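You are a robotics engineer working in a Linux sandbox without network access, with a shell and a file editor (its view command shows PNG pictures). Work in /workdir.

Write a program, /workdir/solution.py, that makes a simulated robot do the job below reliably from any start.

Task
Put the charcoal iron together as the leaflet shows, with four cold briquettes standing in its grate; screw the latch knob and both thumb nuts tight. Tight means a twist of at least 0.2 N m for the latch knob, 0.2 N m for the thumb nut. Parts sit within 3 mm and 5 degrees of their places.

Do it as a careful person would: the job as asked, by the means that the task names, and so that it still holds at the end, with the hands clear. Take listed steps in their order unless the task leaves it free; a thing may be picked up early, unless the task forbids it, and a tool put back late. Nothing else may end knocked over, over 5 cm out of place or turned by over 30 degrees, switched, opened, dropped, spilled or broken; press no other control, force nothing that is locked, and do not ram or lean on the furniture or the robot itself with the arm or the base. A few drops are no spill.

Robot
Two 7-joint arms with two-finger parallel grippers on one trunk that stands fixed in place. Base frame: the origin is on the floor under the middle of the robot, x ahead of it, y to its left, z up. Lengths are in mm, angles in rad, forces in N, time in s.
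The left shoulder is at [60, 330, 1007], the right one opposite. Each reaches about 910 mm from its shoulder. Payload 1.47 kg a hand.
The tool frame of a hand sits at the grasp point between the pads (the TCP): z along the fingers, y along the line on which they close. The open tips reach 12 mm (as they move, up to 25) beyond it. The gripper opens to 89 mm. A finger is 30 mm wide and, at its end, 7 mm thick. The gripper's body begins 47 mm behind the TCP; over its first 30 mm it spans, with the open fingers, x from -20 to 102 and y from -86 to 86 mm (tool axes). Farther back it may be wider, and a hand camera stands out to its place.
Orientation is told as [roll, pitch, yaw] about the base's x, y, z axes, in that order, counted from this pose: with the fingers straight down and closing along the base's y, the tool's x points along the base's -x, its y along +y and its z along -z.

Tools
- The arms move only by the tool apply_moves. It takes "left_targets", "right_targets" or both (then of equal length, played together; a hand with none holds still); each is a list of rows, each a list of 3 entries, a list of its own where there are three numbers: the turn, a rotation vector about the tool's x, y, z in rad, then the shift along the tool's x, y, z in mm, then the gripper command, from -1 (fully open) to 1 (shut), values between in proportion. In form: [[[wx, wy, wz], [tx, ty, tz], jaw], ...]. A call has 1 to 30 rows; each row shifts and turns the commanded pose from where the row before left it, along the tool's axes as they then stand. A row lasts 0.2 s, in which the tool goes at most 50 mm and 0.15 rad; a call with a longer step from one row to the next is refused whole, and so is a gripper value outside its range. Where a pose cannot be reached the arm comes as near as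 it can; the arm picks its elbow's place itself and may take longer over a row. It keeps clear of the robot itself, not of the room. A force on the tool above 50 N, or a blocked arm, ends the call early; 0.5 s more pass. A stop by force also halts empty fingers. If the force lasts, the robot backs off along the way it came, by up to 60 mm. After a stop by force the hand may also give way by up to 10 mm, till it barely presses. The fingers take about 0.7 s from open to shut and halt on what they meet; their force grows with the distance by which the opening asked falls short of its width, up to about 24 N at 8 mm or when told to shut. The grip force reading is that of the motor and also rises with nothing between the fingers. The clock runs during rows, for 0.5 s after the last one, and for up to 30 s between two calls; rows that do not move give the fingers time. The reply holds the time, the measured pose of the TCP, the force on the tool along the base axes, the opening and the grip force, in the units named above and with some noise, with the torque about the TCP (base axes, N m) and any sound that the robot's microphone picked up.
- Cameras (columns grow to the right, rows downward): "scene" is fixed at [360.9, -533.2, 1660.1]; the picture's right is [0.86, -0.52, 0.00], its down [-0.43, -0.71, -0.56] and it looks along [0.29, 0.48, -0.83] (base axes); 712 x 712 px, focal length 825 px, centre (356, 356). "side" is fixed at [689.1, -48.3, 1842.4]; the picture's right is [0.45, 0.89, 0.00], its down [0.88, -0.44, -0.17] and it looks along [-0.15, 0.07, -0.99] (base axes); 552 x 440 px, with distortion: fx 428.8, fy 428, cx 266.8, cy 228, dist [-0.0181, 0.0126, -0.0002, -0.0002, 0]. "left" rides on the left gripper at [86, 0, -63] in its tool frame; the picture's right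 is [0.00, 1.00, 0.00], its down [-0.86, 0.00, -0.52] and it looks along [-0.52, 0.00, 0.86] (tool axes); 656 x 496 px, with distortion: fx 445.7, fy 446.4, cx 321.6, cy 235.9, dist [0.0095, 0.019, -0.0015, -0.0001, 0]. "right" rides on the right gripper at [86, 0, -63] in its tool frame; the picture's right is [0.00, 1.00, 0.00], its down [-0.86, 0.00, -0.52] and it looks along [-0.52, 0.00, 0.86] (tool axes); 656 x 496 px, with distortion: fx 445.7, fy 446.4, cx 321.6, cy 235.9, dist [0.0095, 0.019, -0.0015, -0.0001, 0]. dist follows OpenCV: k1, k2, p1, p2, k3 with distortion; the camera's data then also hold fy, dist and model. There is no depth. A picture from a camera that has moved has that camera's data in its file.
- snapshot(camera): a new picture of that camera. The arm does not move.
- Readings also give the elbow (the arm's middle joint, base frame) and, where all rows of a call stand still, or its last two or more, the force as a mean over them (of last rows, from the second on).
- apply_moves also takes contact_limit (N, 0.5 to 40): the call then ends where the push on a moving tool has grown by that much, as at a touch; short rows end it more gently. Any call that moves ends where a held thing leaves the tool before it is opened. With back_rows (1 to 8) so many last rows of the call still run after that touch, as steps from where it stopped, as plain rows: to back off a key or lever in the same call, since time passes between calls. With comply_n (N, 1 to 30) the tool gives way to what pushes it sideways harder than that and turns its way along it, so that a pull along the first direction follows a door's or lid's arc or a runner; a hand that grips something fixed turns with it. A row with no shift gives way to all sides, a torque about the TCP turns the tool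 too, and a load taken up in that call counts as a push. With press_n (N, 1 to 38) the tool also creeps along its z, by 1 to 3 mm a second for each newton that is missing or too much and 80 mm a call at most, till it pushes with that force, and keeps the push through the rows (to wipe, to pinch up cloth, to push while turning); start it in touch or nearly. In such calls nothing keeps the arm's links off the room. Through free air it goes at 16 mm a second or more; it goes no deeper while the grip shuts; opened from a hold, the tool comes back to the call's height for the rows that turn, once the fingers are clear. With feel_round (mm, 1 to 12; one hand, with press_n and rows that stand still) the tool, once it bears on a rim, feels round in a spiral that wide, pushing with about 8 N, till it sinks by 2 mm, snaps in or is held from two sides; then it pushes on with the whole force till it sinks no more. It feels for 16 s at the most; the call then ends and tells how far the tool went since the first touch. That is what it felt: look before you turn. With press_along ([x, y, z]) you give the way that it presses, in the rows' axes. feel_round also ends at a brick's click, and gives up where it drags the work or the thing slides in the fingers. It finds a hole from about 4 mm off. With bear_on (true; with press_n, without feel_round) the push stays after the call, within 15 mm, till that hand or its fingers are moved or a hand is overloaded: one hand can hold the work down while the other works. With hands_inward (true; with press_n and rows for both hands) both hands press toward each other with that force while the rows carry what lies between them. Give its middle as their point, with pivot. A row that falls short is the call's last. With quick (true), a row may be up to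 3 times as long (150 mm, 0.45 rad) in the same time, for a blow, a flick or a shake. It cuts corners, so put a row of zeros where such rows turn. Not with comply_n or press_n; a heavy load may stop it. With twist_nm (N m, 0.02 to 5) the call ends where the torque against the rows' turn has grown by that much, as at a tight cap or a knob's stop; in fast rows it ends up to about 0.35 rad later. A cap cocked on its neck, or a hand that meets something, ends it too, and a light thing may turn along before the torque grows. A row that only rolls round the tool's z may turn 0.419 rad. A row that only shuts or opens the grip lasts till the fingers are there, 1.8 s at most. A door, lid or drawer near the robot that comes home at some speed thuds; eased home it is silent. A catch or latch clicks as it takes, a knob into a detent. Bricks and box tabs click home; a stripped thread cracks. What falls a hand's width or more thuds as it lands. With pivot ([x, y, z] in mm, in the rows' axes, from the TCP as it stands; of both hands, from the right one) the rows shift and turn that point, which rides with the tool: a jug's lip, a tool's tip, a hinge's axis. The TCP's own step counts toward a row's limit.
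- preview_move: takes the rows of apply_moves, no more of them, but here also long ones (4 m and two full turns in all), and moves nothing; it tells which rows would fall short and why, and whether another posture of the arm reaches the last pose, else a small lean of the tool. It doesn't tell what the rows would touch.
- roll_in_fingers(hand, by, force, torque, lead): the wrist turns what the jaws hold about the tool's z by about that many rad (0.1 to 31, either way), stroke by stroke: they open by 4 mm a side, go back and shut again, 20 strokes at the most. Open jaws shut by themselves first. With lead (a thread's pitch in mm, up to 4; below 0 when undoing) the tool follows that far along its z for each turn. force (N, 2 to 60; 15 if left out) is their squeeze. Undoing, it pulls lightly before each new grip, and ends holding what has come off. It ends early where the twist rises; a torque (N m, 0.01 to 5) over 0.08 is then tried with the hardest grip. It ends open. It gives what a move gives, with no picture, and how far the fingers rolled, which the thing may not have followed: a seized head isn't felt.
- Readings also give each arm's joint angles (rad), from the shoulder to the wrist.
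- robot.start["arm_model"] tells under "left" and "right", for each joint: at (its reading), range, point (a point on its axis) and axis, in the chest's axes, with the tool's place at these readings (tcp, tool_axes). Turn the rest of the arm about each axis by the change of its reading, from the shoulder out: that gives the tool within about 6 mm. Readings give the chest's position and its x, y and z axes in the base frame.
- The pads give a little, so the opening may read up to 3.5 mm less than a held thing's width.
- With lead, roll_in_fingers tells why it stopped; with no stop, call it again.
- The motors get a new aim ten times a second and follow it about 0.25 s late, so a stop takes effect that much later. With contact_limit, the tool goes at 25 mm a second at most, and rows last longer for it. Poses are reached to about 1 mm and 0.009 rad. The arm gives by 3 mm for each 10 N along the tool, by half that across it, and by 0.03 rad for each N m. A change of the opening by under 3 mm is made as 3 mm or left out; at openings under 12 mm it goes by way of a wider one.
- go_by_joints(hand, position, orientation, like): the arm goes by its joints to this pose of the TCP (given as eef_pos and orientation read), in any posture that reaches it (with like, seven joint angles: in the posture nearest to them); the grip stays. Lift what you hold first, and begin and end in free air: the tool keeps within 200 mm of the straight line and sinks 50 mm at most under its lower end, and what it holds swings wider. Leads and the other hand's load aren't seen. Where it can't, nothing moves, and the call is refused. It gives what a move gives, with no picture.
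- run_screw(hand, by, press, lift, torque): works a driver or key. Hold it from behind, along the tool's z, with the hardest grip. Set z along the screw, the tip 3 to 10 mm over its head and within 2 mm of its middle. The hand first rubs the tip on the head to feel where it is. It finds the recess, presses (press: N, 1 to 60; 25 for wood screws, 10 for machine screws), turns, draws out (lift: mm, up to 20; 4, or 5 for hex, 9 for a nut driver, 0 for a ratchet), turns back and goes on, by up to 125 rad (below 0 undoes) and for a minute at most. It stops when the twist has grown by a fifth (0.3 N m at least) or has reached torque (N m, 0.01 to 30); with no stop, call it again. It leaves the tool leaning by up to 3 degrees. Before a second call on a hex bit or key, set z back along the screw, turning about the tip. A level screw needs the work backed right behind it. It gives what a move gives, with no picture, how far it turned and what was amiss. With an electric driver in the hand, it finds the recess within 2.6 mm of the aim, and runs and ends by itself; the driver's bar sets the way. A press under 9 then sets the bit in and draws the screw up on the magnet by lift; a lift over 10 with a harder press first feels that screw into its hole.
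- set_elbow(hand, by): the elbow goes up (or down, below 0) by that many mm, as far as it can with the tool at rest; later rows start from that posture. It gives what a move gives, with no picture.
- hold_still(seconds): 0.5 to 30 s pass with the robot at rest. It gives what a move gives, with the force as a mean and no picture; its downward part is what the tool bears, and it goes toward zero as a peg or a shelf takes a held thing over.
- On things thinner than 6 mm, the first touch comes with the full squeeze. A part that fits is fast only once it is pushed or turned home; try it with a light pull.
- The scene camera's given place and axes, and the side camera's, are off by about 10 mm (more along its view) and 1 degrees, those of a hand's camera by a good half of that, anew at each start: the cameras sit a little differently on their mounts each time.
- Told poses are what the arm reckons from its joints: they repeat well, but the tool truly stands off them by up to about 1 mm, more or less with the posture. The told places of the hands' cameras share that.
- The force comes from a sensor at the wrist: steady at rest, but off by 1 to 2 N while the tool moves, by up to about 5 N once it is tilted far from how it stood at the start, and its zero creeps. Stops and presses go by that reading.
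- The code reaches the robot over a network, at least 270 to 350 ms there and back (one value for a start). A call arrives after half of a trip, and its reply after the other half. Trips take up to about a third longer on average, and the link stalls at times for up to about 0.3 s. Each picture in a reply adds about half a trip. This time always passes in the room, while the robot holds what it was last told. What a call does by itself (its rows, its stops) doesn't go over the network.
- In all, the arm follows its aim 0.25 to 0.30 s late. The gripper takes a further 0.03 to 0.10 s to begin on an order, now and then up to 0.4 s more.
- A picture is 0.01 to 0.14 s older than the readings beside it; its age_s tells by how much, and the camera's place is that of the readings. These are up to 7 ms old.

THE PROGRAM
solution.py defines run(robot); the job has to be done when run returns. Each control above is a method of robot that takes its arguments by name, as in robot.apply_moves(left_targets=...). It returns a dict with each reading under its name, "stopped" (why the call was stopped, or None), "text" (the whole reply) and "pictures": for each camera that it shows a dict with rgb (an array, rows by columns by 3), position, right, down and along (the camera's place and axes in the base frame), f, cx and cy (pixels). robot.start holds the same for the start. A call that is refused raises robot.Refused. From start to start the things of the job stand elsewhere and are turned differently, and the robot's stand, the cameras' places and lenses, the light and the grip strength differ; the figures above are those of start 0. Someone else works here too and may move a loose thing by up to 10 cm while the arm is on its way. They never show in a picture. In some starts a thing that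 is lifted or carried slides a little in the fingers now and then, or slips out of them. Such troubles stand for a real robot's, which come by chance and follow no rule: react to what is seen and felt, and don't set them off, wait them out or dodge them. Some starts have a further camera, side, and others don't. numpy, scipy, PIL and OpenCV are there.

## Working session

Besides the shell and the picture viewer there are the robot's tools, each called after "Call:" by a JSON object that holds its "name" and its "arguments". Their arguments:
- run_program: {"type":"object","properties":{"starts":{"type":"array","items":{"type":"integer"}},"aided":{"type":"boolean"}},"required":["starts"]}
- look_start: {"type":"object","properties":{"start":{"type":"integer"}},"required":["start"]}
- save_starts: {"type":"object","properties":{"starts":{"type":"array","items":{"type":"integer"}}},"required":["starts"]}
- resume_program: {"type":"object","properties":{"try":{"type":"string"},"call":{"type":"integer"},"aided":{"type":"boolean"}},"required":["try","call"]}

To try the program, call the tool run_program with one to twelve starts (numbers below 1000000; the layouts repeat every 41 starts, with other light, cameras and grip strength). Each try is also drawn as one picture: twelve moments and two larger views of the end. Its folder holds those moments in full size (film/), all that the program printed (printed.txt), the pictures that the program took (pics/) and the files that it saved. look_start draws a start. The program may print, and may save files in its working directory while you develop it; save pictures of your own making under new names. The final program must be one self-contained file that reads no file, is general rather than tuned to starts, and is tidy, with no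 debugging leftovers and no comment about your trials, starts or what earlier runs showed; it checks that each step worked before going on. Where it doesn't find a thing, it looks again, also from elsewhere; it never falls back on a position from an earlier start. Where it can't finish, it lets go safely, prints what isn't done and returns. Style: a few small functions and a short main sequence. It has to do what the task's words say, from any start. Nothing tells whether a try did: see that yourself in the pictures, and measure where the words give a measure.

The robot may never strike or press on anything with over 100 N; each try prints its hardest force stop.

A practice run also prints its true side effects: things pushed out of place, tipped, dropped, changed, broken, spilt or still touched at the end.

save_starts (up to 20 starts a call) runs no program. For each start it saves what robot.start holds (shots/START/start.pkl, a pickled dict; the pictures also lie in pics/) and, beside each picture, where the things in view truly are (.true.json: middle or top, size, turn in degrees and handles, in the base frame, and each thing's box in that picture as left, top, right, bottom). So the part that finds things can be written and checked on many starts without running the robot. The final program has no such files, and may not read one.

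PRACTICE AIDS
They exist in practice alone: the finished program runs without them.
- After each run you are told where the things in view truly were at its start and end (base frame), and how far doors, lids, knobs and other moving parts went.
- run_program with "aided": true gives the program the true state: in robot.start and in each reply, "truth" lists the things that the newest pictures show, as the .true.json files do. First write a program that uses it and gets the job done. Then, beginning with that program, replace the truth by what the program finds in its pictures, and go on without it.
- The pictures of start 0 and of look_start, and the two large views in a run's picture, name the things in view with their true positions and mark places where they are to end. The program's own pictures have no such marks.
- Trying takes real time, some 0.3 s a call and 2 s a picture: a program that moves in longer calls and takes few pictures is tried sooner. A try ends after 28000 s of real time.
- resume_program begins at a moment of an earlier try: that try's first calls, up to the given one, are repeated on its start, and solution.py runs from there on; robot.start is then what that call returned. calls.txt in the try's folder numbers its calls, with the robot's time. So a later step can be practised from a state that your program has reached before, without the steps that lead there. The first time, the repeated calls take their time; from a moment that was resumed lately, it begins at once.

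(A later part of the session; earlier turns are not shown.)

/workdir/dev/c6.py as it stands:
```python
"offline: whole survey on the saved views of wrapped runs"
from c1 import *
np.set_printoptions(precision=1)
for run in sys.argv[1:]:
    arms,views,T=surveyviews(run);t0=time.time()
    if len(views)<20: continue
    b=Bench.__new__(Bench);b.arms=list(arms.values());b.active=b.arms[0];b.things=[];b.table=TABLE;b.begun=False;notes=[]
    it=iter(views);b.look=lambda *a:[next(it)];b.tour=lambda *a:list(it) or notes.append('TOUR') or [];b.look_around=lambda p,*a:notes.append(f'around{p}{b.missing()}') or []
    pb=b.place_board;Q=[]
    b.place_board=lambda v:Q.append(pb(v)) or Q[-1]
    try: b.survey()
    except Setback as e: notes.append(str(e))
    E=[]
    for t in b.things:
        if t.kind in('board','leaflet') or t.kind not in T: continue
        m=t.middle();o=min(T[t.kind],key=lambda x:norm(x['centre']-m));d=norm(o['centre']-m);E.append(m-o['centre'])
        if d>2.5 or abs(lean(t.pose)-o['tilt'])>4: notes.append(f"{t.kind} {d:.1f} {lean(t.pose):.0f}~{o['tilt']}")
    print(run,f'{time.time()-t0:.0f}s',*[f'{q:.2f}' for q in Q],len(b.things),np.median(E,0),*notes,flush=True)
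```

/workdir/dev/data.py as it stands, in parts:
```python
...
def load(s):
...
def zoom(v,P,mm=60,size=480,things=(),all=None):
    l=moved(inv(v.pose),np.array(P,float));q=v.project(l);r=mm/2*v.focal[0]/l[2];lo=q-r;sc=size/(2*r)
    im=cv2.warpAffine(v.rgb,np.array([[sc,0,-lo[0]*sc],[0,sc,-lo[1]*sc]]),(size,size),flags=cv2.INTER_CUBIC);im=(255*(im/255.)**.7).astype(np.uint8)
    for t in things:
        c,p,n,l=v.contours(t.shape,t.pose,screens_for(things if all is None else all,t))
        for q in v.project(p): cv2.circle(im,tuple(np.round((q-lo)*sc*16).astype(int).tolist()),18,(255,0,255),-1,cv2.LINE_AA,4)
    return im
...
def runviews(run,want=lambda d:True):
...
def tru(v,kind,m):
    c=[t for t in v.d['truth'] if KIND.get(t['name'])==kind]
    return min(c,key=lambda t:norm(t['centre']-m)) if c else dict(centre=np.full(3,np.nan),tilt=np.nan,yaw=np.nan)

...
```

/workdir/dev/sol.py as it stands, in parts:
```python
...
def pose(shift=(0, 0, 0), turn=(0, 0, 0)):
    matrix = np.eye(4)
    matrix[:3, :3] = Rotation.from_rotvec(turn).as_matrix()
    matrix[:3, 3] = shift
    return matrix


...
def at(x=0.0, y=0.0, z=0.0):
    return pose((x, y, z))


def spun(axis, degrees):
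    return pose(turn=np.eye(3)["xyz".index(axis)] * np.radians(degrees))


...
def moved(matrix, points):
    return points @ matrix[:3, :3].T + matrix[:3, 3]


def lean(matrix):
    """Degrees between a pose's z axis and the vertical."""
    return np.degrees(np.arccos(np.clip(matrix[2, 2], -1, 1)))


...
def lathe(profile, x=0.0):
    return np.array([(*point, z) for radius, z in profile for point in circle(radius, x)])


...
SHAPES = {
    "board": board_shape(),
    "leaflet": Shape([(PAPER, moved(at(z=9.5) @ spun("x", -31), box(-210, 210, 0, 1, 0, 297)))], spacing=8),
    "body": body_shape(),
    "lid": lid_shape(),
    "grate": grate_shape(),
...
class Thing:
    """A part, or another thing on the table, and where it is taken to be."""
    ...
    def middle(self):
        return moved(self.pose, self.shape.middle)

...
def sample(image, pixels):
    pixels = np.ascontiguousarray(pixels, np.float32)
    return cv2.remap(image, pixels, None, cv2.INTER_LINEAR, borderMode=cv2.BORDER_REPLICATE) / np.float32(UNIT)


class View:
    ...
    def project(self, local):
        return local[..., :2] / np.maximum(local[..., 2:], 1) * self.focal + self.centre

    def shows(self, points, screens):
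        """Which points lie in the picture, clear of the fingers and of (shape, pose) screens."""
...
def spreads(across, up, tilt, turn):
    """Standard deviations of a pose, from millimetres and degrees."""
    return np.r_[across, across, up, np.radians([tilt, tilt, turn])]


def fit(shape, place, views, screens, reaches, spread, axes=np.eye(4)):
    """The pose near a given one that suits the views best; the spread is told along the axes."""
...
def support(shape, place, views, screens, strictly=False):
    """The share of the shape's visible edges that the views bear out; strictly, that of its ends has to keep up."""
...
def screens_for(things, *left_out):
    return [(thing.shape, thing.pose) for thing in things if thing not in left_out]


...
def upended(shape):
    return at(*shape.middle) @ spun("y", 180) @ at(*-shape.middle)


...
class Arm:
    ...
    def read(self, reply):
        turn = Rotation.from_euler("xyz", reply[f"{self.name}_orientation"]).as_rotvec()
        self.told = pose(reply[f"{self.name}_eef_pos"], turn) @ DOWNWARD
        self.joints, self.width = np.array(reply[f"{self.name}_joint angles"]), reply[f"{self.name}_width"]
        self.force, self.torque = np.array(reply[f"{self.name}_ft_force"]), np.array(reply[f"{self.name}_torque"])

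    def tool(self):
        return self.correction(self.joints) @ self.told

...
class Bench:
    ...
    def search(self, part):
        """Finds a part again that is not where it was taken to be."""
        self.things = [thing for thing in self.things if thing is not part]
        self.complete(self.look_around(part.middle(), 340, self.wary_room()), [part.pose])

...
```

```bash
cd /workdir; cat dev/src/5_*.py; cat dev/wrap.py; cat dev/wrapper_solution.py
```

```text
# ---------------------------------------------------------------- the arms

FULL_WIDTH = 88.8
DOWNWARD = spun("y", 180)
BENT_BACK = -0.5  # with the sixth joint beyond this, go_by_joints may choose a posture and a way of its own


def hand_pose(yaw, tilt=0.0):
    """The tool turned about the vertical, then tilted so that its camera rises."""
    return spun("z", yaw) @ DOWNWARD @ spun("y", tilt)


def headroom(tools, points, room):
    """How far the tool must rise from each pose to be clear of everything around."""
    return np.maximum(50, 15 - room.gaps(tools, points, 20))


class Arm:
    """An arm with its calibration. The robot's own poses are called told, all others are true.

    Its wrist keeps out of the barred balls, where the other arm stands and rests.
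    """

    def __init__(self, robot, name):
        self.robot, self.name = robot, name
        model = robot.start["arm_model"][name]
        chest = frame(robot.start["chest axes"], robot.start["chest position"])
        self.pivots, self.axes = moved(chest, np.array(model["point"])), np.array(model["axis"]) @ chest[:3, :3].T
        self.axes /= norm(self.axes, axis=1, keepdims=True)
        self.zero, self.zero_tool = np.array(model["at"]), chest @ frame(model["tool_axes"], model["tcp"])
        self.low, self.high = np.array(model["range"]).T
        self.side = np.sign(self.pivots[0, 1])
        self.rest = at(300, 480 * self.side, 1090) @ hand_pose(-90 * self.side)
        self.barred = [(point * (1, -1, 1), 240) for point in (self.pivots[0], self.rest[:3, 3] + (0, 0, 100))]
        self.calibration, self.cast = np.zeros(12), None
        self.load = self.grasp = self.span = self.taken = None
        self.tried = []
        self.read(robot.start)
        self.aim, self.opening = self.told, self.width

    def chain(self, joints):
        """For rows of joint angles: the tool's pose, and each joint's pivot and axis."""
        joints = np.atleast_2d(joints)
        link, pivots, axes = np.tile(np.eye(4), (len(joints), 1, 1)), [], []
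        for angle, pivot, axis in zip((joints - self.zero).T[..., None, None], self.pivots, self.axes):
            pivots.append(link[:, :3, :3] @ pivot + link[:, :3, 3])
            axes.append(link[:, :3, :3] @ axis)
            cross = np.cross(np.eye(3), axis)
            link[:, :3, :3] = link[:, :3, :3] @ (np.eye(3) + np.sin(angle) * cross + (1 - np.cos(angle)) * cross @ cross)
            link[:, :3, 3] = pivots[-1] - link[:, :3, :3] @ pivot
        return link @ self.zero_tool, np.stack(pivots, 1), np.stack(axes, 1)

    def correction(self, joints):
        """What makes a told pose true, given the calibrated offsets of the first six joints."""
        told, true = self.chain([joints, joints + np.r_[self.calibration[6:], 0]])[0]
        return true @ inv(told)

    def camera(self):
        return CAMERA @ pose(self.calibration[:3], self.calibration[3:6])

    def solve(self, targets, joints, rounds=14):
        """Joint angles for the targets near the given ones, and how awkward they are (inf: out of reach)."""
        joints = np.array(np.broadcast_to(joints, (len(targets), 7)))
        for remaining in range(rounds, 0, -1):
            tools, pivots, axes = self.chain(joints)
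            turns = Rotation.from_matrix(targets[:, :3, :3] @ tools[:, :3, :3].transpose(0, 2, 1)).as_rotvec()
            error = np.c_[(targets - tools)[:, :3, 3] / 300, turns][..., None]
            columns = np.concatenate([np.cross(axes, tools[:, None, :3, 3] - pivots) / 300, axes], 2)
            rows = columns.transpose(0, 2, 1)
            cramped = np.maximum(self.low + 0.45 - joints, 0) - np.maximum(joints - self.high + 0.45, 0)
            step = (cramped - 0.2 * joints * (0, 0, 1, 0, 1, 0, 0))[..., None] * (remaining > 5)
            step = (step + columns @ np.linalg.solve(rows @ columns + 1e-3 * np.eye(6), error - rows @ step))[..., 0]
            joints += step / np.maximum(1, np.abs(step).max(1, keepdims=True) / 0.6)
            joints = np.clip(joints, self.low + 0.12, self.high - 0.12)
        twist = np.abs(joints[:, [2, 4]])
        cost = twist.sum(1) + 4 * ramp(joints[:, 3], 1.0, 0.55) + 2 * ramp(np.abs(joints[:, 6]), 2.4, 3)
        fine = (300 * norm(error, axis=(1, 2)) < 1.5) & (joints[:, 3] > 0.55) & (twist < 1.3).all(1)
        for point, radius in self.barred:
            fine &= norm(pivots[:, 4] - point, axis=1) > radius
        return joints, np.where(fine, cost, np.inf)

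    def postures(self, targets, room):
        """The easiest posture for each target that keeps the forearm off the room, and its cost."""
        away = targets[:, :3, 3] - 245 * targets[:, :3, 2] - self.pivots[0]
        seeds = np.tile([0, 0.2, 0, 1.7, 0, 1.3, 0], (3, len(targets), 1))
        seeds[..., 0] = np.arctan2(away[:, 1], away[:, 0]) * self.axes[0, 2]
        seeds[..., 6] = [[-2], [0], [2]]
        joints, cost = self.solve(np.tile(targets, (3, 1, 1)), seeds.reshape(-1, 7), 22)
        pivots = self.chain(joints)[1]
        forearm = np.linspace(pivots[:, 3], pivots[:, 4], 8)
        cost[(forearm[..., 2] - room.height(forearm, 50)).min(0) < 70] = np.inf
        best = cost.reshape(3, -1).argmin(0) * len(targets) + np.arange(len(targets))
        return joints[best], cost[best]

    def effort(self, tools, heights, room):
        """How awkward it is to reach each pose and to rise from it by its height."""
        joints, cost = self.postures(tools, room)
        raised = tools.copy()
        raised[:, 2, 3] += heights
        return np.maximum(cost, self.solve(raised, joints)[1])

    def repetition(self, tools):
        """For each pose, a cost for how often about the same one has been tried in this step."""
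        return sum(5 * (norm((tools - tried) * (40, 40, 40, 1), axis=(-2, -1)) < 20) for tried in self.tried)

    def read(self, reply):
        turn = Rotation.from_euler("xyz", reply[f"{self.name}_orientation"]).as_rotvec()
        self.told = pose(reply[f"{self.name}_eef_pos"], turn) @ DOWNWARD
        self.joints, self.width = np.array(reply[f"{self.name}_joint angles"]), reply[f"{self.name}_width"]
        self.force, self.torque = np.array(reply[f"{self.name}_ft_force"]), np.array(reply[f"{self.name}_torque"])

    def tool(self):
        return self.correction(self.joints) @ self.told

    def aimed(self):
        return self.correction(self.joints) @ self.aim

    def lost_load(self):
        return self.load and self.width < self.span - 6

    def finish(self, reply, aim):
        """Takes in a reply. Tells whether the call ran to its end and reached its aim."""
        self.read(reply)
        miss = np.inf if reply["stopped"] else norm(vector(inv(aim) @ self.told) * (1, 1, 1, 60, 60, 60))
        self.aim = aim if miss < 2.5 else self.told
        if self.lost_load():
            raise Setback(f"the {self.load.kind} slipped out")
        return miss < 5

    def play(self, steps, **options):
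        """Runs rows given as (step of the tool, opening)."""
        for first in range(0, len(steps), 30):
            aim, rows = self.aim, []
            for step, self.opening in steps[first:first + 30]:
                aim, change = aim @ step, vector(step)
                rows.append([change[3:].tolist(), change[:3].tolist(), max(-1.0, 1 - 2 * self.opening / FULL_WIDTH)])
            if not self.finish(self.robot.apply_moves(**{f"{self.name}_targets": rows}, **options), aim):
                return False
        return True

    def steps_to(self, target, stride=30):
        told = inv(self.correction(self.solve(target[None], self.joints, 4)[0][0])) @ target
        change = vector(inv(self.aim) @ told)
        turn = 0.4 if norm(change[3:5]) < 1e-3 and norm(change[:3]) < 1e-3 else 0.14
        count = int(max(norm(change[:3]) / stride, norm(change[3:]) / turn)) + 1
        way = [pose(*np.split(change * k / count, 2)) for k in range(count + 1)]
        return [(inv(a) @ b, self.opening) for a, b in zip(way, way[1:])]

    def move(self, target, stride=30, **options):
        return self.play(self.steps_to(target, stride), **options)

    def press(self, seconds, **options):
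        """Pushes straight down by feel."""
        self.play([(np.eye(4), self.opening)] * round(5 * seconds), press_along=(-self.told[2, :3]).tolist(), **options)
        self.aim = self.told

    def grip(self, width):
        self.play([(np.eye(4), width)] * 2)

    def outline(self):
        """Points on the hand and on what it holds, in the tool frame."""
        points = hand_points(round(max(self.width, self.opening)))
        return np.r_[points, moved(inv(self.grasp), self.load.shape.edges["point"])] if self.load else points

    def raised(self, joints, height):
        """A posture that much higher, drawn in toward the shoulder as far as the reach demands."""
        tool = self.chain(joints)[0][0]
        inward = (self.pivots[0] - tool[:3, 3]) * (1, 1, 0)
        targets = [pose(inward / norm(inward) * pull + (0, 0, height)) @ tool for pull in (0, 25, 50, 90, 140)]
        found, cost = self.solve(np.array(targets), joints)
        return found[cost.argmin() if np.isfinite(cost.min()) else -1]

    def travel(self, target, joints, room):
        """Goes by the joints to a pose, as low as the things on the way allow."""
        for height in (0, 40, 90, 160, 240):
            corners = [self.raised(end, height) for end in (self.joints, joints) if height]
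            way = [self.joints, *corners, joints]
            tools = self.chain(np.concatenate([np.linspace(a, b, 25) for a, b in zip(way, way[1:])]))[0]
            gaps = room.gaps(tools, self.outline(), 16)
            if gaps.min() > min(10, gaps[0] - 3) and gaps[25 if corners else 0:].min() > 10:
                for corner in corners:
                    self.swing(corner)
                return self.swing(joints, inv(self.correction(joints)) @ target)
        raise Setback(f"the {self.name} arm has no free way")

    def swing(self, joints, told=None, longest=2.0):
        """Follows the straight line in joint space, in pieces for which the robot keeps to that line."""
        told, change = self.chain(joints)[0][0] if told is None else told, joints - self.joints
        if joints[5] < BENT_BACK:
            if self.joints[5] > BENT_BACK + 0.25:
                self.swing(self.joints + change * (BENT_BACK + 0.05 - self.joints[5]) / change[5], None, longest)
            return self.glide(joints, told)
        if np.abs(change).max() > longest:
            self.swing(self.joints + change / 2, None, longest)
            return self.swing(joints, told, longest)
        angles = Rotation.from_matrix((told @ DOWNWARD)[:3, :3]).as_euler("xyz")
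        try:
            reply = self.robot.go_by_joints(hand=self.name, position=told[:3, 3].tolist(),
                                            orientation=angles.tolist(), like=joints.tolist())
        except self.robot.Refused as refusal:
            if np.abs(change).max() < 0.3:
                self.barred.append((self.chain(joints)[1][0, 4], 110))
                raise Setback(f"the {self.name} arm was refused a move: {refusal}") from None
            return self.swing(joints, told, 0.8 * np.abs(change).max())
        if not self.finish(reply, told):
            raise Setback(f"the {self.name} arm did not arrive: {reply['stopped']}")

    def glide(self, joints, told):
        """Leads the tool by rows along the way that the straight line in joint space gives it."""
        way = self.chain(np.linspace(self.joints, joints, 300))[0]
        rows = np.cumsum([norm(vector(inv(a) @ b) / (35, 35, 35, 0.12, 0.12, 0.12)) for a, b in zip(way, way[1:])]) // 1
        way = [self.aim, *way[2:][np.diff(rows) > 0], told]
        if not self.play([(inv(a) @ b, self.opening) for a, b in zip(way, way[1:])]):
            raise Setback(f"the {self.name} arm did not arrive")

    def visit(self, target, room, height=0):
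        """Goes to a pose, or to that height over it in a posture from which the way down is easy."""
        ends = np.array([at(z=height) @ target, target])
        joints, above = self.solve(ends[[0, 0]], self.postures(ends, room)[0])
        below = self.solve(ends[[1, 1]], joints)[1]
        cost = above + np.minimum(below, 20)
        if np.isinf(cost.min()):
            raise Setback(f"the {self.name} arm cannot reach its aim")
        self.travel(ends[0], joints[cost.argmin()], room)

    def hover(self, tool, room):
        """Goes to where a straight way down leads to the pose."""
        self.tried.append(tool)
        self.visit(tool, room, headroom(tool, self.outline(), room)[0])

    def withdraw(self, room):
        self.move(at(z=headroom(self.tool(), self.outline(), room)[0]) @ self.aimed(), stride=12)

    def snap(self):
        self.read(self.robot.hold_still(seconds=0.5))
        return View(self, self.robot.snapshot(camera=self.name)["pictures"][self.name])

    def viewpoint(self, point, yaw, tilt, distance, room):
        """The free and reachable way to look at a point that comes nearest to the one asked for."""
        changes = list(itertools.product((0, 20, -20, 45, -45, 80, -80, 130, -130), (0, 15, -15, 30), (0, 50, 100)))
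        cameras = [hand_pose(yaw + turn, tilt + tip_up) @ CAMERA for turn, tip_up, _ in changes]
        for camera, (_, _, further) in zip(cameras, changes):
            camera[:3, 3] = point - (distance + further) * camera[:3, 2]
        tools = np.array(cameras) @ inv(CAMERA)
        joints, cost = self.postures(tools, room)
        cost += np.abs(changes) @ (1 / 25, 1 / 15, 1 / 40) + np.where(room.gaps(tools, self.outline(), 20) < 20, np.inf, 0)
        return cost.min(), tools[cost.argmin()], joints[cost.argmin()]


"dev wrapper: logs calls, compares with the truth, saves states and views"
import sys,pickle,time,os,traceback,json
import numpy as np,cv2
sys.path.insert(0,'/workdir/dev')
import sol
from sol import *
KIND={'fire grate':'grate','charcoal briquette':'briquette','iron lid':'lid','heat shield':'shield','handle pillar':'pillar','wooden handle':'handle','latch knob':'knob','thumb nut':'nut','charcoal iron':'body','iron parts board':'board','iron leaflet':'leaflet'}
np.set_printoptions(precision=1,suppress=True,linewidth=200)
class G: told=set();n=0;t=0;truth=[];bench=None;views=[];depth=0;last=None;pic=0
def log(*a):
    print(f'[{G.n} {G.t:.0f}s]'+' '*G.depth,*a,file=G.f,flush=True)
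class Proxy:
    def __init__(s,r): s.r=r;s.start=r.start;s.Refused=r.Refused
    def __getattr__(s,name):
        def call(**k):
            try: r=getattr(s.r,name)(**k)
            except s.r.Refused as e:
                G.n+=1;log('. REFUSED',name,str(e)[:150]);raise
            G.n+=1;G.t=r.get('time',G.t)
            if name=='snapshot':
                tr=r.get('truth') or [];G.truth=tr if isinstance(tr,list) else tr['things'];G.last=r['pictures'][k['camera']];G.pic+=1
            else:
                G.reply=r
                h=k.get('hand') or ('left' if 'left_targets' in k else 'right' if 'right_targets' in k else None)
                if h:
                    o={a:b for a,b in k.items() if a not in('left_targets','right_targets','hand','position','orientation','like','press_along')}
                    known=set(r)|{'time'};extra=[l for l in r['text'].split('\n') if l.split(':')[0].strip() not in known and l.strip()]
                    log('.',name[:5],h[0],len(k.get(h+'_targets',[])),o or '','p',np.array(r[h+'_eef_pos']),'w',r[h+'_width'],'F',np.array(r[h+'_ft_force']),'Tz',r[h+'_torque'][2],'G',r[h+'_gripper_force'],'STOP '+r['stopped'] if r['stopped'] else '',{a:r[a] for a in r if 'sound' in a or 'heard' in a} or '',' | '.join(extra)[:260])
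            return r
        return call
def err(t):
    c=[x for x in G.truth if KIND.get(x['name'])==t.kind]
    if not c: return 'n/a'
    m=t.middle();o=min(c,key=lambda x:norm(x['centre']-m))
    return f"est{m} lean{lean(t.pose):.1f} err{m-o['centre']} tilt{o['tilt']}"+(f" dyaw{(heading(t.pose)-o['yaw']+90)%180-90:.1f}" if t.kind not in ROUND_PARTS else '')
def wrap(owner,name,after=None,before=None):
    f=getattr(owner,name)
    def g(*a,**k):
        log('>',name,before(*a) if before else '');G.depth+=1
        try: r=f(*a,**k)
        except Setback as e:
            G.depth-=1;log('! SETBACK',name,e);raise
        G.depth-=1
        if after: log('<',name,after(r,*a))
        return r
    setattr(owner,name,g)
def state(b):
    return dict(n=G.n,things=[(t.kind,t.pose,t.loose) for t in b.things],table=b.table,active=b.arms.index(b.active),reply={k:v for k,v in G.reply.items() if k not in('pictures','truth')},
      arms=[dict(calibration=a.calibration.copy(),cast=a.cast,aim=a.aim,opening=a.opening) for a in b.arms],start=G.start)
def main(robot,resume=None,until=None,extra=None):
    G.f=open('log.txt','w');p=Proxy(robot);t0=time.time()
    snap=Arm.snap
    def snap2(a):
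        v=snap(a);b=G.bench;pic={k:x for k,x in G.last.items() if k!='rgb'}
        G.views.append(dict(n=G.n,name=a.name,pic=pic,joints=a.joints,width=a.width,cal=a.calibration.copy(),cast=a.cast,truth=G.truth,things=[(t.kind,t.pose) for t in b.things],load=a.load and (a.load.kind,a.grasp)))
        log('. snap',a.name,len(G.views)-1)
        for t in G.truth:
            k=KIND.get(t['name'])
            if k in PARTS and b.named(k) and k not in b.missing() and not (a.load and a.load.kind==k):
                d=min(norm(x.middle()-t['centre']) for x in b.named(k))
                if d>6 and (k,str(t['centre'])) not in G.told: G.told.add((k,str(t['centre'])));log('? ELSEWHERE',k,t['centre'],t['tilt'],t['yaw'],f'{d:.0f}')
        return v
    Arm.snap=snap2
    fin=Arm.finish
    def fin2(a,reply,aim):
        a.read(reply);m=vector(inv(aim)@a.told)*(1,1,1,60,60,60)
        print(G.n,a.name,int(bool(reply['stopped'])),a.load.kind if a.load else '-',*m.round(2),*a.force,file=G.m,flush=True)
        return fin(a,reply,aim)
    Arm.finish=fin2;G.m=open('miss.txt','w')
    init=Bench.__init__
    def init2(b,r): init(b,r);G.bench=b
    Bench.__init__=init2
    refit=Bench.refit
    def refit2(b,t,*a,**k):
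        place,q=refit(b,t,*a,**k);log('= refit',t.kind,f'q{q:.2f}','moved',moved(place,t.shape.middle)-t.middle(),err(Thing(t.kind,place)));return place,q
    Bench.refit=refit2
    cand=sol.candidates
    def cand2(kind,*a):
        r=cand(kind,*a);log('= candidates',kind,[(round(float(q),2),str(moved(x,SHAPES[kind].middle)),round(lean(x))) for q,x in r]);return r
    sol.candidates=cand2
    wrap(sol,'pick',before=lambda b,t,h:f"{t.kind} {h.arm.name} cost{h.cost:.1f} w{h.width} at{t.middle()} lean{lean(t.pose):.0f} grasp{h.grasp[:3,3]} tilt{np.degrees(np.arcsin(h.grasp[2,0])):.0f}")
    g0={}
    def bl(a,*r): g0[0]=a.grasp;return ''
    wrap(sol,'check_load',before=bl,after=lambda r,a,*x:f"slid{vector(inv(g0[0])@a.grasp)*[1,1,1,57,57,57]} q{support(a.load.shape,a.load.pose,r,[]):.2f} "+err(a.load))
    wrap(sol,'lower',after=lambda r,a,t,e,*x:f"{r} off{(a.tool()@inv(a.grasp)-t)[:3,3]}")
    wrap(sol,'greatest_twist',after=lambda r,*a:r);wrap(sol,'tighten',before=lambda a,t,h,k:h,after=lambda r,*a:r)
    wrap(sol,'sits',after=lambda r,*a:r)
    for n in('unload','release','set_down','insert','screw','recover','carry','clear_hands'): wrap(sol,n)
    for n in('search','survey','tour','check_iron','review'): wrap(Bench,n)
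    co=sol.carry_out
    def co2(b,step,n):
        k=G.k=[i for i,s in enumerate(ALL) if s is step][0]
        if not n: pickle.dump(state(b),open(f'state{k}.pkl','wb'))
        log(f'==== STEP {k} {step.kind} try {n} real {time.time()-t0:.0f}')
        return co(b,step,n)
    sol.carry_out=co2;ALL=list(STEPS)
    if extra: extra(p)
    try:
        if resume:
            s=pickle.load(open(resume,'rb'));G.start=s['start'];p.start={**s['start'],**s['reply']};G.n=s['n'];G.reply=s['reply'];k=int(resume.split('state')[1][:-4])
            def survey(b):
                b.things=[Thing(x,y) for x,y,_ in s['things']];b.table=s['table'];b.active=b.arms[s['active']]
                for t,x in zip(b.things,s['things']): t.loose=x[2]
                for a,x in zip(b.arms,s['arms']): a.__dict__.update(x)
            Bench.survey=survey;sol.STEPS=ALL[k:until]
        else: G.start={k:v for k,v in robot.start.items() if k not in('pictures','truth')};sol.STEPS=ALL[:until]
        sol.run(p)
    except Exception: log(traceback.format_exc());print(traceback.format_exc()[-700:])
    finally:
        pickle.dump(dict(start=G.start,views=G.views),open('views.pkl','wb'));print(f'calls {G.n} robot {G.t:.0f}s real {time.time()-t0:.0f}s')
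import sys
sys.path.insert(0, '/workdir/dev')
import wrap
def run(robot):
    wrap.main(robot)
```

```bash
cd /workdir; grep -n "candidates briq" runs/032_start127/log.txt | head -4 | cut -c1-400; grep -n "slipped\|pick nut\|candidates nut\|refit nut\|snap\|check_load slid\|lower " runs/039_start214/log.txt | awk -F: '$1>0' | tail -60 | cut -c1-260; cat dev/src/1_*.py | sed -n 1,200p
```

```text
72:[90 138s]  = candidates briquette [(0.69, '[717.9 387.1 771.8]', 0), (0.69, '[621.6 265.1 771.7]', 0), (0.65, '[688.1 471.5 771.7]', 0), (0.31, '[ 757.5 -465.3  754.7]', 74)]
84:[101 190s]  = candidates briquette [(0.36, '[ 935.4 -483.8  753.8]', 90)]
143:[182 312s]  = candidates briquette [(0.31, '[383.  226.1 752.5]', 76)]
154:[195 336s]  = candidates briquette [(0.64, '[427.9  64.6 759.8]', 0)]
632:[511 1040s]  < lower True off[-0.3 -0.4  0.3]
639:[517 1048s]  . snap left 87
642:[521 1055s]  . snap left 88
652:[527 1067s]  . snap right 89
659:[533 1076s]   . snap right 90
660:[533 1076s]  < check_load slid[ 0.3  0.2  0.1  0.1 -0.2  0. ] q0.64 est[ 570.6 -264.1  813. ] lean0.2 err[-0.4 -1.1 -0. ] tilt0 dyaw-0.2
667:[538 1083s]   . snap right 91
668:[538 1083s]  < check_load slid[ 0.3  0.  -0.3  0.1  0.3 -0. ] q0.68 est[465.3  80.8 945.9] lean0.3 err[ 0.3 -1.2 -0.1] tilt0 dyaw-0.1
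670:[538 1083s]  > lower 
674:[541 1091s]  < lower True off[ 0.6  0.8 -0.2]
681:[547 1100s]  . snap right 92
684:[551 1106s]  . snap right 93
689:[551 1106s] > pick nut left cost1.1 w27 at[ 588.3 -113.8  758.8] lean0 grasp[-0.   0.  29.6] tilt-0
693:[556 1118s]  . snap left 94
694:[556 1118s]  = refit nut q0.64 moved [-0.3 -0.5 -0. ] est[ 588.  -114.3  758.8] lean0.0 err[-0.  -1.3 -0.2] tilt0
700:[562 1127s]   . snap left 95
701:[562 1127s]  < check_load slid[ 0.1 -0.2 -0.2 -0.1 -0.1 -0. ] q0.64 est[ 588.3 -114.   809. ] lean0.2 err[-0.7 -1.   0. ] tilt0
706:[565 1131s]   . snap left 96
707:[565 1131s]  < check_load slid[ 0.3 -0.   0.1  0.  -0.3  0. ] q0.65 est[465.7 146.1 972.2] lean0.2 err[-0.3 -0.9 -0.8] tilt0
709:[565 1131s]  > lower 
712:[567 1137s]  < lower True off[-0.2 -0.   0.2]
719:[573 1145s]  . snap left 97
722:[577 1151s]  . snap left 98
724:[577 1151s]  = refit nut q0.54 moved [-0.3 -0.1  6.2] est[465.2 146.1 921.3] lean0.9 err[-0.8 -0.9 -0.7] tilt0
725:[577 1151s]  = refit nut q0.60 moved [-0.1 -0.2  4. ] est[465.3 146.  922.5] lean1.2 err[-0.7 -1.   0.5] tilt0
726:[577 1151s]  = refit nut q0.62 moved [-0.  -0.2  1. ] est[465.4 146.  923. ] lean1.2 err[-0.6 -1.   1. ] tilt0
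732:[582 1161s]  . snap right 99
733:[582 1161s]  = refit nut q0.65 moved [ 0.1 -0.2 -0. ] est[465.1 145.6 921.8] lean0.0 err[-0.9 -1.4 -0.2] tilt0
824:[667 1403s]   . snap right 100
828:[671 1410s]   . snap right 101
830:[671 1410s]   = refit nut q0.57 moved [-0.4  0.5 -0.4] est[465.4 145.9 915.6] lean1.3 err[-0.6 -1.1  0.6] tilt0
833:[671 1410s] > pick nut left cost3.7 w27 at[472.  211.3 758.5] lean0 grasp[-6.   0.  31.3] tilt-15
837:[676 1419s]  . snap left 102
838:[676 1419s]  = refit nut q0.68 moved [-0.1 -0.5 -0. ] est[471.9 210.8 758.5] lean0.0 err[-0.1 -1.2 -0.5] tilt0
843:[680 1428s] ! SETBACK pick the nut slipped out
850:[685 1435s]   . snap left 103
853:[689 1442s]   . snap left 104
856:[693 1448s]   . snap left 105
857:[693 1448s]   = candidates nut [(0.75, '[511.5 194.9 758.5]', 0)]
860:[696 1453s]  . snap left 106
863:[700 1459s]  . snap left 107
865:[700 1459s] > pick nut left cost3.7 w27 at[511.5 194.9 758.5] lean0 grasp[-7.   0.  32.1] tilt-0
871:[707 1471s]  . snap left 108
872:[707 1471s]  = refit nut q0.56 moved [ 0.1  0.7 -0. ] est[511.6 195.5 758.5] lean0.0 err[ 0.6 -0.5 -0.5] tilt180
878:[713 1483s]   . snap left 109
879:[713 1483s]  < check_load slid[ 0.1 -0.1 -2.7 -0.1 -0.1  0. ] q0.44 est[512.4 195.7 864.1] lean0.2 err[-0.6 -0.3 -2.9] tilt180
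887:[719 1495s]   . snap left 110
888:[719 1495s]  < check_load slid[ 0.3 -0.2 -0.2 -0.  -0.  -0. ] q0.62 est[465.7  16.2 971.8] lean0.2 err[-0.3  0.2 -3.2] tilt180
890:[719 1495s]  > lower 
893:[721 1500s]  < lower True off[-0.3  0.6 -3. ]
900:[727 1508s]  . snap left 111
903:[731 1515s]  . snap left 112
905:[731 1515s]  = refit nut q0.53 moved [0.1 0.3 3.5] est[465.5  16.  918.6] lean0.3 err[-0.5 -0.  -3.4] tilt180
906:[731 1515s]  = refit nut q0.57 moved [0.1 0.1 1.5] est[465.5  15.7 920. ] lean0.2 err[-0.5 -0.3 -2. ] tilt180
907:[731 1515s]  = refit nut q0.58 moved [ 0.  -0.1 -0.7] est[465.4  15.5 921.4] lean0.2 err[-0.6 -0.5 -0.6] tilt180
913:[736 1525s]  . snap right 113
914:[736 1525s]  = refit nut q0.49 moved [ 1.2  0.7 -0.2] est[466.7  16.6 921. ] lean0.0 err[ 0.7  0.6 -1. ] tilt180
1005:[821 1768s]   . snap right 114
1009:[825 1774s]   . snap right 115
1011:[825 1774s]   = refit nut q0.60 moved [-0.1  0.4 -2. ] est[465.9  15.6 912.6] lean2.1 err[-0.1 -1.4 -2.4] tilt180
"""Assembles the charcoal iron in the order of its leaflet.

Poses are 4 x 4 matrices in the base frame, lengths are in mm. Every part has a model made of
convex solids, which is fitted to the edges in the hand cameras' pictures and also serves to
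plan grasps and paths that touch nothing else.
"""
import itertools
from collections import namedtuple
from functools import lru_cache

import cv2
import numpy as np
from numpy.linalg import inv, norm
from scipy.interpolate import CubicSpline
from scipy.ndimage import uniform_filter
from scipy.spatial import ConvexHull
from scipy.spatial.transform import Rotation


class Setback(Exception):
    """A step did not work and may be tried again."""


# ---------------------------------------------------------------- geometry

def pose(shift=(0, 0, 0), turn=(0, 0, 0)):
    matrix = np.eye(4)
    matrix[:3, :3] = Rotation.from_rotvec(turn).as_matrix()
    matrix[:3, 3] = shift
    return matrix


def poses(shifts, turns):
    matrices = np.tile(np.eye(4), (len(shifts), 1, 1))
    matrices[:, :3, :3], matrices[:, :3, 3] = Rotation.from_rotvec(turns).as_matrix(), shifts
    return matrices


def frame(axes, origin):
    return pose(origin, Rotation.from_matrix(np.transpose(axes)).as_rotvec())


def at(x=0.0, y=0.0, z=0.0):
    return pose((x, y, z))


def spun(axis, degrees):
    return pose(turn=np.eye(3)["xyz".index(axis)] * np.radians(degrees))


def vector(matrix):
    """Shift and rotation vector of a pose."""
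    return np.r_[matrix[:3, 3], Rotation.from_matrix(matrix[:3, :3]).as_rotvec()]


def moved(matrix, points):
    return points @ matrix[:3, :3].T + matrix[:3, 3]


def lean(matrix):
    """Degrees between a pose's z axis and the vertical."""
    return np.degrees(np.arccos(np.clip(matrix[2, 2], -1, 1)))


def heading(matrix):
    return np.degrees(np.arctan2(matrix[1, 0], matrix[0, 0]))


def ramp(value, low, high):
    return np.clip((value - low) / (high - low), 0, 1)


def apart(points, distance):
    """The indices of the points that are left if each one ousts the later ones near it."""
    kept = []
    for k, point in enumerate(points):
        if all(norm(point - points[other]) > distance for other in kept):
            kept.append(k)
    return kept


def circle(radius, x=0.0, y=0.0, corners=24):
    angle = np.arange(corners) * 2 * np.pi / corners
    return np.c_[x + radius * np.cos(angle), y + radius * np.sin(angle)]


def prism(outline, bottom, top):
    return np.array([(x, y, z) for x, y in outline for z in (bottom, top)])


def box(x0, x1, y0, y1, z0, z1):
    return np.array(list(itertools.product((x0, x1), (y0, y1), (z0, z1))), float)


def lathe(profile, x=0.0):
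    return np.array([(*point, z) for radius, z in profile for point in circle(radius, x)])


def rounded(length, width, radius):
    return np.concatenate([circle(radius, a * (length / 2 - radius), b * (width / 2 - radius))
                           for a in (1, -1) for b in (1, -1)])


def boat(stations, half_widths):
    x = np.linspace(stations[0], stations[-1], 20)
    y = CubicSpline(stations, half_widths)(x)
    return np.r_[np.c_[x, y], np.c_[x, -y]]


def skin(corners, spacing):
    """Points about that far apart on the surface of a convex solid."""
    points = []
    for triangle in corners[ConvexHull(corners).simplices]:
        steps = int(2 * np.ptp(triangle, axis=0).max() / spacing) + 1
        a, b = np.tril_indices(steps + 1)
        points.append(np.c_[steps - a, a - b, b] / steps @ triangle)
    points = np.concatenate(points)
    return np.r_[corners, points[np.unique(np.round(points / spacing), axis=0, return_index=True)[1]]]


BRASS, DARK, BROWN, STEEL, WOOD, PAPER = range(6)
EDGE = np.dtype([("point", float, 3), ("along", float, 3), ("faces", float, (2, 3)),
                 ("length", float), ("colour", int), ("solid", int)])


class Shape:
    """Convex solids as (colour, corners), with round holes as (radius, x, y, z, facing)."""

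    def __init__(self, solids, holes=(), spacing=3.0):
        hulls = [ConvexHull(corners) for _, corners in solids]
        planes = [np.unique(hull.equations.round(4), axis=0) for hull in hulls]
        self.planes = np.concatenate(planes)
        self.first = np.cumsum([0] + [len(p) for p in planes[:-1]])
        self.colours = np.array([colour for colour, _ in solids])
        self.solids = [hull.points[hull.vertices] for hull in hulls]
        self.corners = np.concatenate(self.solids)
        self.middle = (self.corners.min(0) + self.corners.max(0)) / 2
        self.radius = norm(self.corners - self.middle, axis=1).max()
        edges = np.array([(*edge, self.colours[k], k) for k, hull in enumerate(hulls)
                          for edge in self._hull_edges(hull, spacing)], EDGE)
        rims = [((x + radius * c, y + radius * s, z), (-s, c, 0), [(0, 0, facing)] * 2, radius / 2, 0, -1)
                for radius, x, y, z, facing in holes for c, s in circle(1, corners=12)]
        self.edges = np.r_[edges[~self._seams(edges)], np.array(rims, EDGE)]

    @staticmethod
    def _hull_edges(hull, spacing):
        for face, neighbours in enumerate(hull.neighbors):
            for k, other in enumerate(neighbours):
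                normals = hull.equations[[face, other], :3]
                if other > face and normals[0] @ normals[1] < 0.99999:
                    a, b = hull.points[np.delete(hull.simplices[face], k)]
                    length = norm(b - a)
                    count = max(1, round(length / spacing))
                    for i in range(count):
                        yield a + (b - a) * (i + 0.5) / count, (b - a) / length, normals, length / count

    def _seams(self, edges):
        """Which edges only mark where one solid runs on into another."""
        across = edges["faces"][:, 0] - edges["faces"][:, 1]
        across *= 0.3 / norm(across, axis=1, keepdims=True)
        inside = edges["point"] - 0.05 * edges["faces"].sum(1)
        foreign = np.arange(len(self.first)) != edges["solid"][:, None]
        return (((self.gaps(inside + across) < 0) | (self.gaps(inside - across) < 0)) & foreign).any(1)

    def gaps(self, points):
        """How far each point lies outside each solid, below 0 when inside."""
        return np.maximum.reduceat(points @ self.planes[:, :3].T + self.planes[:, 3], self.first, 1)

    def entries(self, eye, points, swell=-0.03):
        """Where the ray from the eye (0) to each point (1) enters each solid; inf for a miss."""
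        near = self.planes[:, :3] @ eye + self.planes[:, 3] - swell
        far = points @ self.planes[:, :3].T + self.planes[:, 3] - swell
        crossing = near / (near - far + 1e-12)
        enter = np.maximum.reduceat(np.where(far < near, crossing, 0), self.first, 1)
        leave = np.minimum.reduceat(np.where(far < near, 9, crossing), self.first, 1)
        return np.where(enter < leave, enter, np.inf)

    def seen_from(self, eye):
        """The edges that show from a point, and which of them are outlines."""
        edges = self.edges
        front = np.einsum("nij,nj->ni", edges["faces"], eye - edges["point"]) > 0
        sharp = (edges["faces"][:, 0] * edges["faces"][:, 1]).sum(1) < 0.75
        outline = front[:, 0] != front[:, 1]
        shown = outline | (front[:, 0] & (sharp | (edges["solid"] < 0)))
        shown[shown] = self.entries(eye, edges["point"][shown]).min(1) > 0.997
        return edges[shown], outline[shown]
```

```bash
cd /workdir/dev; pkill -f c6.py; cat > n1.py <<'EOF'
"which wrapped runs show a nut that is not upright"
import pickle,glob,os,collections
for f in sorted(glob.glob('/workdir/runs/*/views.pkl')):
    try: D=pickle.load(open(f,'rb'))
    except Exception as e: continue
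    out=collections.defaultdict(list)
    for k,d in enumerate(D['views']):
        for t in d['truth']:
            if t['name'] in('thumb nut',) and t['tilt']>20: out[round(t['tilt']/10)*10].append(k)
    if out: print(f.split('/')[-2],{a:(b[0],b[-1],len(b)) for a,b in out.items()})
EOF
python3 n1.py
```

```text
020_start13 {50: (0, 114, 147), 60: (0, 74, 75)}
020_start7 {60: (0, 47, 48)}
021_start30 {60: (0, 89, 90), 50: (90, 129, 40)}
021_start4 {30: (0, 550, 551)}
021_start7 {60: (0, 88, 89), 50: (89, 100, 12)}
026_start11 {60: (0, 158, 159)}
026_start17 {60: (0, 55, 56), 50: (56, 96, 41)}
026_start27 {30: (0, 102, 103)}
026_start4 {30: (0, 197, 198)}
027_start11 {60: (0, 226, 227)}
027_start12 {30: (0, 95, 96)}
027_start4 {30: (0, 95, 96)}
027_start6 {30: (0, 95, 96)}
029_start48 {60: (0, 29, 30), 90: (30, 327, 298)}
029_start53 {30: (0, 193, 194)}
029_start59 {30: (0, 190, 191)}
029_start69 {30: (0, 286, 287)}
030_start100 {30: (0, 673, 674)}
030_start110 {30: (0, 381, 382)}
030_start111 {90: (243, 252, 10)}
030_start94 {30: (0, 460, 461)}
031_start112 {60: (0, 81, 82), 50: (82, 113, 32)}
031_start86 {30: (0, 103, 104)}
031_start89 {60: (0, 116, 117), 50: (117, 120, 4)}
031_start93 {60: (0, 109, 110)}
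031_start99 {60: (0, 63, 64), 50: (64, 103, 40)}
032_start127 {30: (0, 123, 124), 20: (124, 130, 7)}
032_start129 {30: (0, 93, 94)}
032_start131 {90: (160, 236, 77)}
038_start168 {30: (0, 147, 148)}
038_start170 {30: (0, 267, 268)}
038_start177 {50: (0, 133, 134), 60: (0, 133, 134)}
039_start207 {30: (109, 109, 1)}
039_start211 {30: (0, 103, 104)}
039_start214 {180: (103, 115, 13)}
039_start217 {30: (0, 159, 160)}
039_start232 {30: (0, 110, 111)}
```

```bash
cd /workdir/dev; cat > n2.py <<'EOF'
"offline: upright against inverted nut, in pick views and held views"
from c1 import *
import re
sh=SHAPES['nut'];out=[]
flip=at(z=9.25)@spun('y',180)@at(z=-9.25)
for run in sys.argv[1:]:
    if not os.path.exists(f'/workdir/runs/{run}/views.pkl'): continue
    L=open(f'/workdir/runs/{run}/log.txt').read().split('\n');want={};mode=None;kind=None
    for i,l in enumerate(L):
        m=re.search(r'> pick (\w+)',l)
        if m: mode='pick';kind=m[1]
        m=re.search(r'\. snap \w+ (\d+)',l)
        if m and mode and kind=='nut': want[int(m[1])]='pick';mode=None
        elif m and '> check_load' in L[i-1] and kind=='nut': want[int(m[1])]='held'
        elif m: mode=None
    if len(want)>14: want=dict(list(want.items())[:14])
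    for v in runviews(run,lambda d:d['k'] in want):
        mode=want[v.k]
        if mode=='pick':
            c=[t for t in v.things if t.kind=='nut'];t=min(c,key=lambda t:norm((t.middle()-v.tool[:3,3])[:2]));p=t.pose;sc=screens_for(v.things,t);sp=spreads(3,.4,.2,4)
            alts=[p,p@upended(sh)]
        else:
            if not v.d['load']: continue
            p=v.tool@inv(v.d['load'][1]);sc=[];sp=spreads(1,3,1,1);alts=[p,p@flip]
        row=[]
        for a in alts:
            q=fit(sh,a,[v],sc,(12,8,5,3,3),sp);row.append(support(sh,q,[v],sc))
        T=tru(v,'nut',moved(p,sh.middle))
        out.append((run,v.k,mode,lean(p),T['tilt'],*row));print(run,v.k,mode,f'{lean(p):.0f}',T['tilt'],np.round(row,2),f'{row[1]-row[0]:.2f}',flush=True)
EOF
R=$(cat /tmp/runs.txt | tr '\n' ' '); A=$(echo $R | tr ' ' '\n' | awk 'NR%2'); B=$(echo $R | tr ' ' '\n' | awk 'NR%2==0'); (OMP_NUM_THREADS=1 python3 n2.py $A > /tmp/n2a.txt 2>&1 &  OMP_NUM_THREADS=1 python3 n2.py $B > /tmp/n2b.txt 2>&1; wait); cat /tmp/n2?.txt | wc -l; grep pick /tmp/n2?.txt | awk '{print $NF, $0}' | sort -rn | head -12;  grep held /tmp/n2?.txt | awk '{print $NF, $0}' | sort -rn | head -12; tail -n 2 /tmp/n2a.txt /tmp/n2b.txt
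```

```text
252
0.01 /tmp/n2a.txt:039_start214 108 pick 0 180 [0.56 0.57] 0.01
-0.01 /tmp/n2a.txt:030_start111 236 pick 0 0 [0.53 0.52] -0.01
-0.03 /tmp/n2b.txt:026_start26 99 pick 0 0 [0.57 0.54] -0.03
-0.04 /tmp/n2b.txt:039_start217 158 pick 30 27 [0.36 0.32] -0.04
-0.04 /tmp/n2a.txt:027_start12 94 pick 31 27 [0.55 0.5 ] -0.04
-0.07 /tmp/n2b.txt:031_start103 99 pick 0 0 [0.57 0.5 ] -0.07
-0.07 /tmp/n2a.txt:039_start207 107 pick 27 0 [0.33 0.26] -0.07
-0.09 /tmp/n2b.txt:027_start8 92 pick 0 0 [0.59 0.51] -0.09
-0.09 /tmp/n2a.txt:026_start27 93 pick 0 0 [0.58 0.48] -0.09
-0.11 /tmp/n2b.txt:027_start11 199 pick 0 0 [0.45 0.33] -0.11
-0.11 /tmp/n2b.txt:027_start11 167 pick 0 0 [0.47 0.36] -0.11
-0.11 /tmp/n2b.txt:027_start11 137 pick 0 0 [0.51 0.39] -0.11
0.01 /tmp/n2a.txt:039_start207 109 held 0 28 [0.18 0.19] 0.01
-0.03 /tmp/n2b.txt:031_start112 113 held 61 52 [0.32 0.29] -0.03
-0.04 /tmp/n2a.txt:039_start207 108 held 28 0 [0.25 0.21] -0.04
-0.06 /tmp/n2a.txt:026_start21 93 held 0 0 [0.58 0.52] -0.06
-0.07 /tmp/n2b.txt:031_start99 103 held 55 48 [0.38 0.31] -0.07
-0.07 /tmp/n2b.txt:026_start26 101 held 0 0 [0.54 0.47] -0.07
-0.08 /tmp/n2b.txt:027_start8 94 held 0 0 [0.49 0.41] -0.08
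-0.08 /tmp/n2a.txt:039_start214 109 held 0 180 [0.42 0.35] -0.08
-0.08 /tmp/n2a.txt:039_start207 110 held 1 0 [0.25 0.17] -0.08
-0.08 /tmp/n2a.txt:030_start111 242 held 0 0 [0.54 0.46] -0.08
-0.09 /tmp/n2b.txt:039_start217 159 held 31 27 [0.38 0.29] -0.09
-0.09 /tmp/n2b.txt:039_start213 103 held 0 0 [0.61 0.52] -0.09
==> /tmp/n2a.txt <==
039_start221 115 held 0 0 [0.71 0.48] -0.24
039_start221 116 held 0 0 [0.64 0.51] -0.13

==> /tmp/n2b.txt <==
039_start232 110 held 28 27 [0.75 0.51] -0.24
039_start232 111 held 0 0 [0.85 0.59] -0.26
```

```bash
cd /workdir/dev; cat > n3.py <<'EOF'
from c1 import *
sh=SHAPES['nut'];rows=[]
for run,ks in (('039_start214',[95,96,108,109,110,104]),):
    a,b=[],[]
    for v in runviews(run,lambda d:d['k'] in ks):
        c=[t for t in v.d['truth'] if t['name']=='thumb nut'];T=min(c,key=lambda t:norm(np.array(t['centre'])-v.tool[:3,3]))
        p=at(*T['centre'])@spun('y',T['tilt'])@at(*-sh.middle)
        q=fit(sh,p,[v],[],(5,4,3,3),spreads(1,1,.5,1))
        print(v.k,T['centre'],T['tilt'],(q-p)[:3,3],support(sh,p,[v],[]),support(sh,q,[v],[]))
        a.append(zoom(v,T['centre'],44,300));b.append(zoom(v,T['centre'],44,300,[Thing('nut',q)]))
    rows+=[np.hstack(a),np.hstack(b)]
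cv2.imwrite('/workdir/view/n3.png',np.vstack(rows)[...,::-1])
EOF
python3 n3.py
```

```text
95 [589.0, -113.0, 809.0] 0 [-0.5  -0.66  0.34] 0.24203949771041913 0.6043320804013871
96 [466.0, 147.0, 973.0] 0 [-0.32 -0.27 -0.07] 0.536125154161714 0.604279241550574
104 [466.0, 147.0, 915.0] 0 [-0.62 -1.    0.11] 0.3382002645803477 0.633587909876289
108 [466.0, 147.0, 915.0] 0 [0. 0. 0.] 0.0 0.0
109 [513.0, 196.0, 867.0] 180 [-0.33 -0.34  0.43] 0.2661518253858935 0.3352396837440824
110 [466.0, 16.0, 975.0] 180 [0.37 0.6  0.34] 0.31782894272410855 0.5674318969363584
```

View /workdir/view/n3.png

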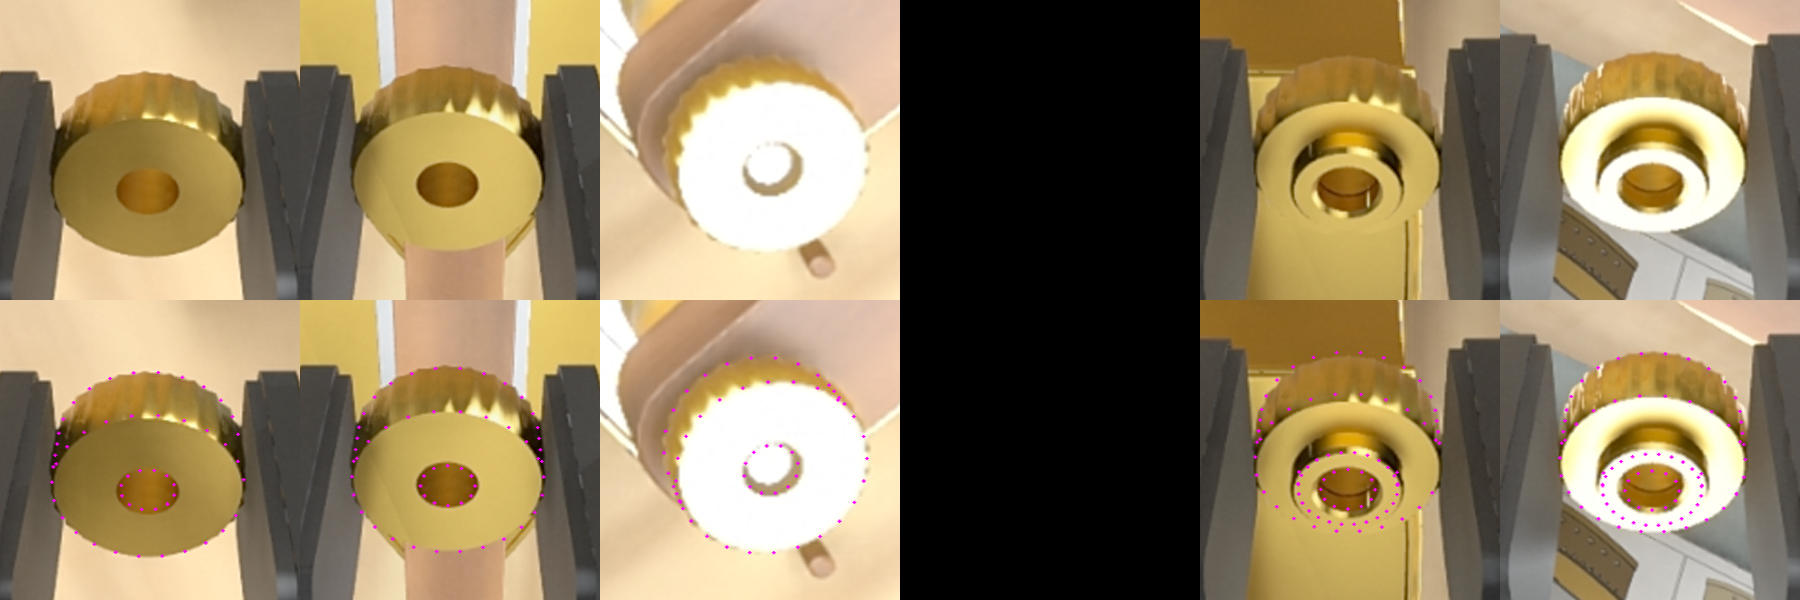

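```bash
cd /workdir/dev; cat > n4.py <<'EOF'
"offline: ring on the nut's top face, in all views that show a level nut"
from c1 import *
import re
sh=SHAPES['nut'];out=[]
def ring(v,place,screens,radii=np.arange(5.5,10.6,.5)):
    pts=moved(place,lathe([(r,14) for r in radii]))
    shown=v.shows(pts,screens).reshape(len(radii),-1).all(0)
    px=v.project(moved(inv(v.pose),pts)).reshape(len(radii),-1,2)
    c=sample(v.contrast,px)
    return norm(np.ptp(c,axis=0),axis=1)[shown],norm(c[2:]-c[:-2],axis=2).max(0)[shown]
for run in sys.argv[1:]:
    if not os.path.exists(f'/workdir/runs/{run}/views.pkl'): continue
    n=0
    for v in runviews(run,lambda d:d['cal'].any() and any(t['name']=='thumb nut' for t in d['truth'])):
        n+=1
        if n>90: break
        for T in v.d['truth']:
            if T['name']!='thumb nut' or 3<T['tilt']<177: continue
            p=at(*T['centre'])@at(*-sh.middle);d=norm(v.pose[:3,3]-T['centre'])
            if d>380: continue
            sc=screens_for([t for t in v.things if norm(t.middle()-T['centre'])>9])
            if not v.shows(moved(p,lathe([(10,14)])),sc).all(): continue
            p=fit(sh,p,[v],sc,(6,4,3,3),spreads(1.5,.4,.2,1))
            a,b=ring(v,p,sc)
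            if len(a)>12: out.append((run,v.k,T['tilt'],d,T['centre'][2],bool(v.d['load'] and v.d['load'][0]=='nut' and d<125),support(sh,p,[v],sc),a,b))
pickle.dump(out,open(f'/tmp/n4_{sys.argv[1]}.pkl','wb'))
EOF
rm -f /tmp/n4_*; R=$(cat /tmp/runs.txt | tr '\n' ' '); A=$(echo $R | tr ' ' '\n' | grep -v '^029\|^030' | awk 'NR%2'); B=$(echo $R | tr ' ' '\n'  | grep -v '^029\|^030'| awk 'NR%2==0'); time (OMP_NUM_THREADS=1 timeout 570 python3 n4.py $A > /tmp/n4a.txt 2>&1 &  OMP_NUM_THREADS=1 timeout 570 python3 n4.py $B > /tmp/n4b.txt 2>&1; wait); tail -n 3 /tmp/n4?.txt; ls /tmp/n4_*
```

```text
==> /tmp/n4a.txt <==

==> /tmp/n4b.txt <==
/tmp/n4_026_start11.pkl
/tmp/n4_026_start17.pkl
real	1m20.216s
user	2m31.548s
sys	0m3.506s
```

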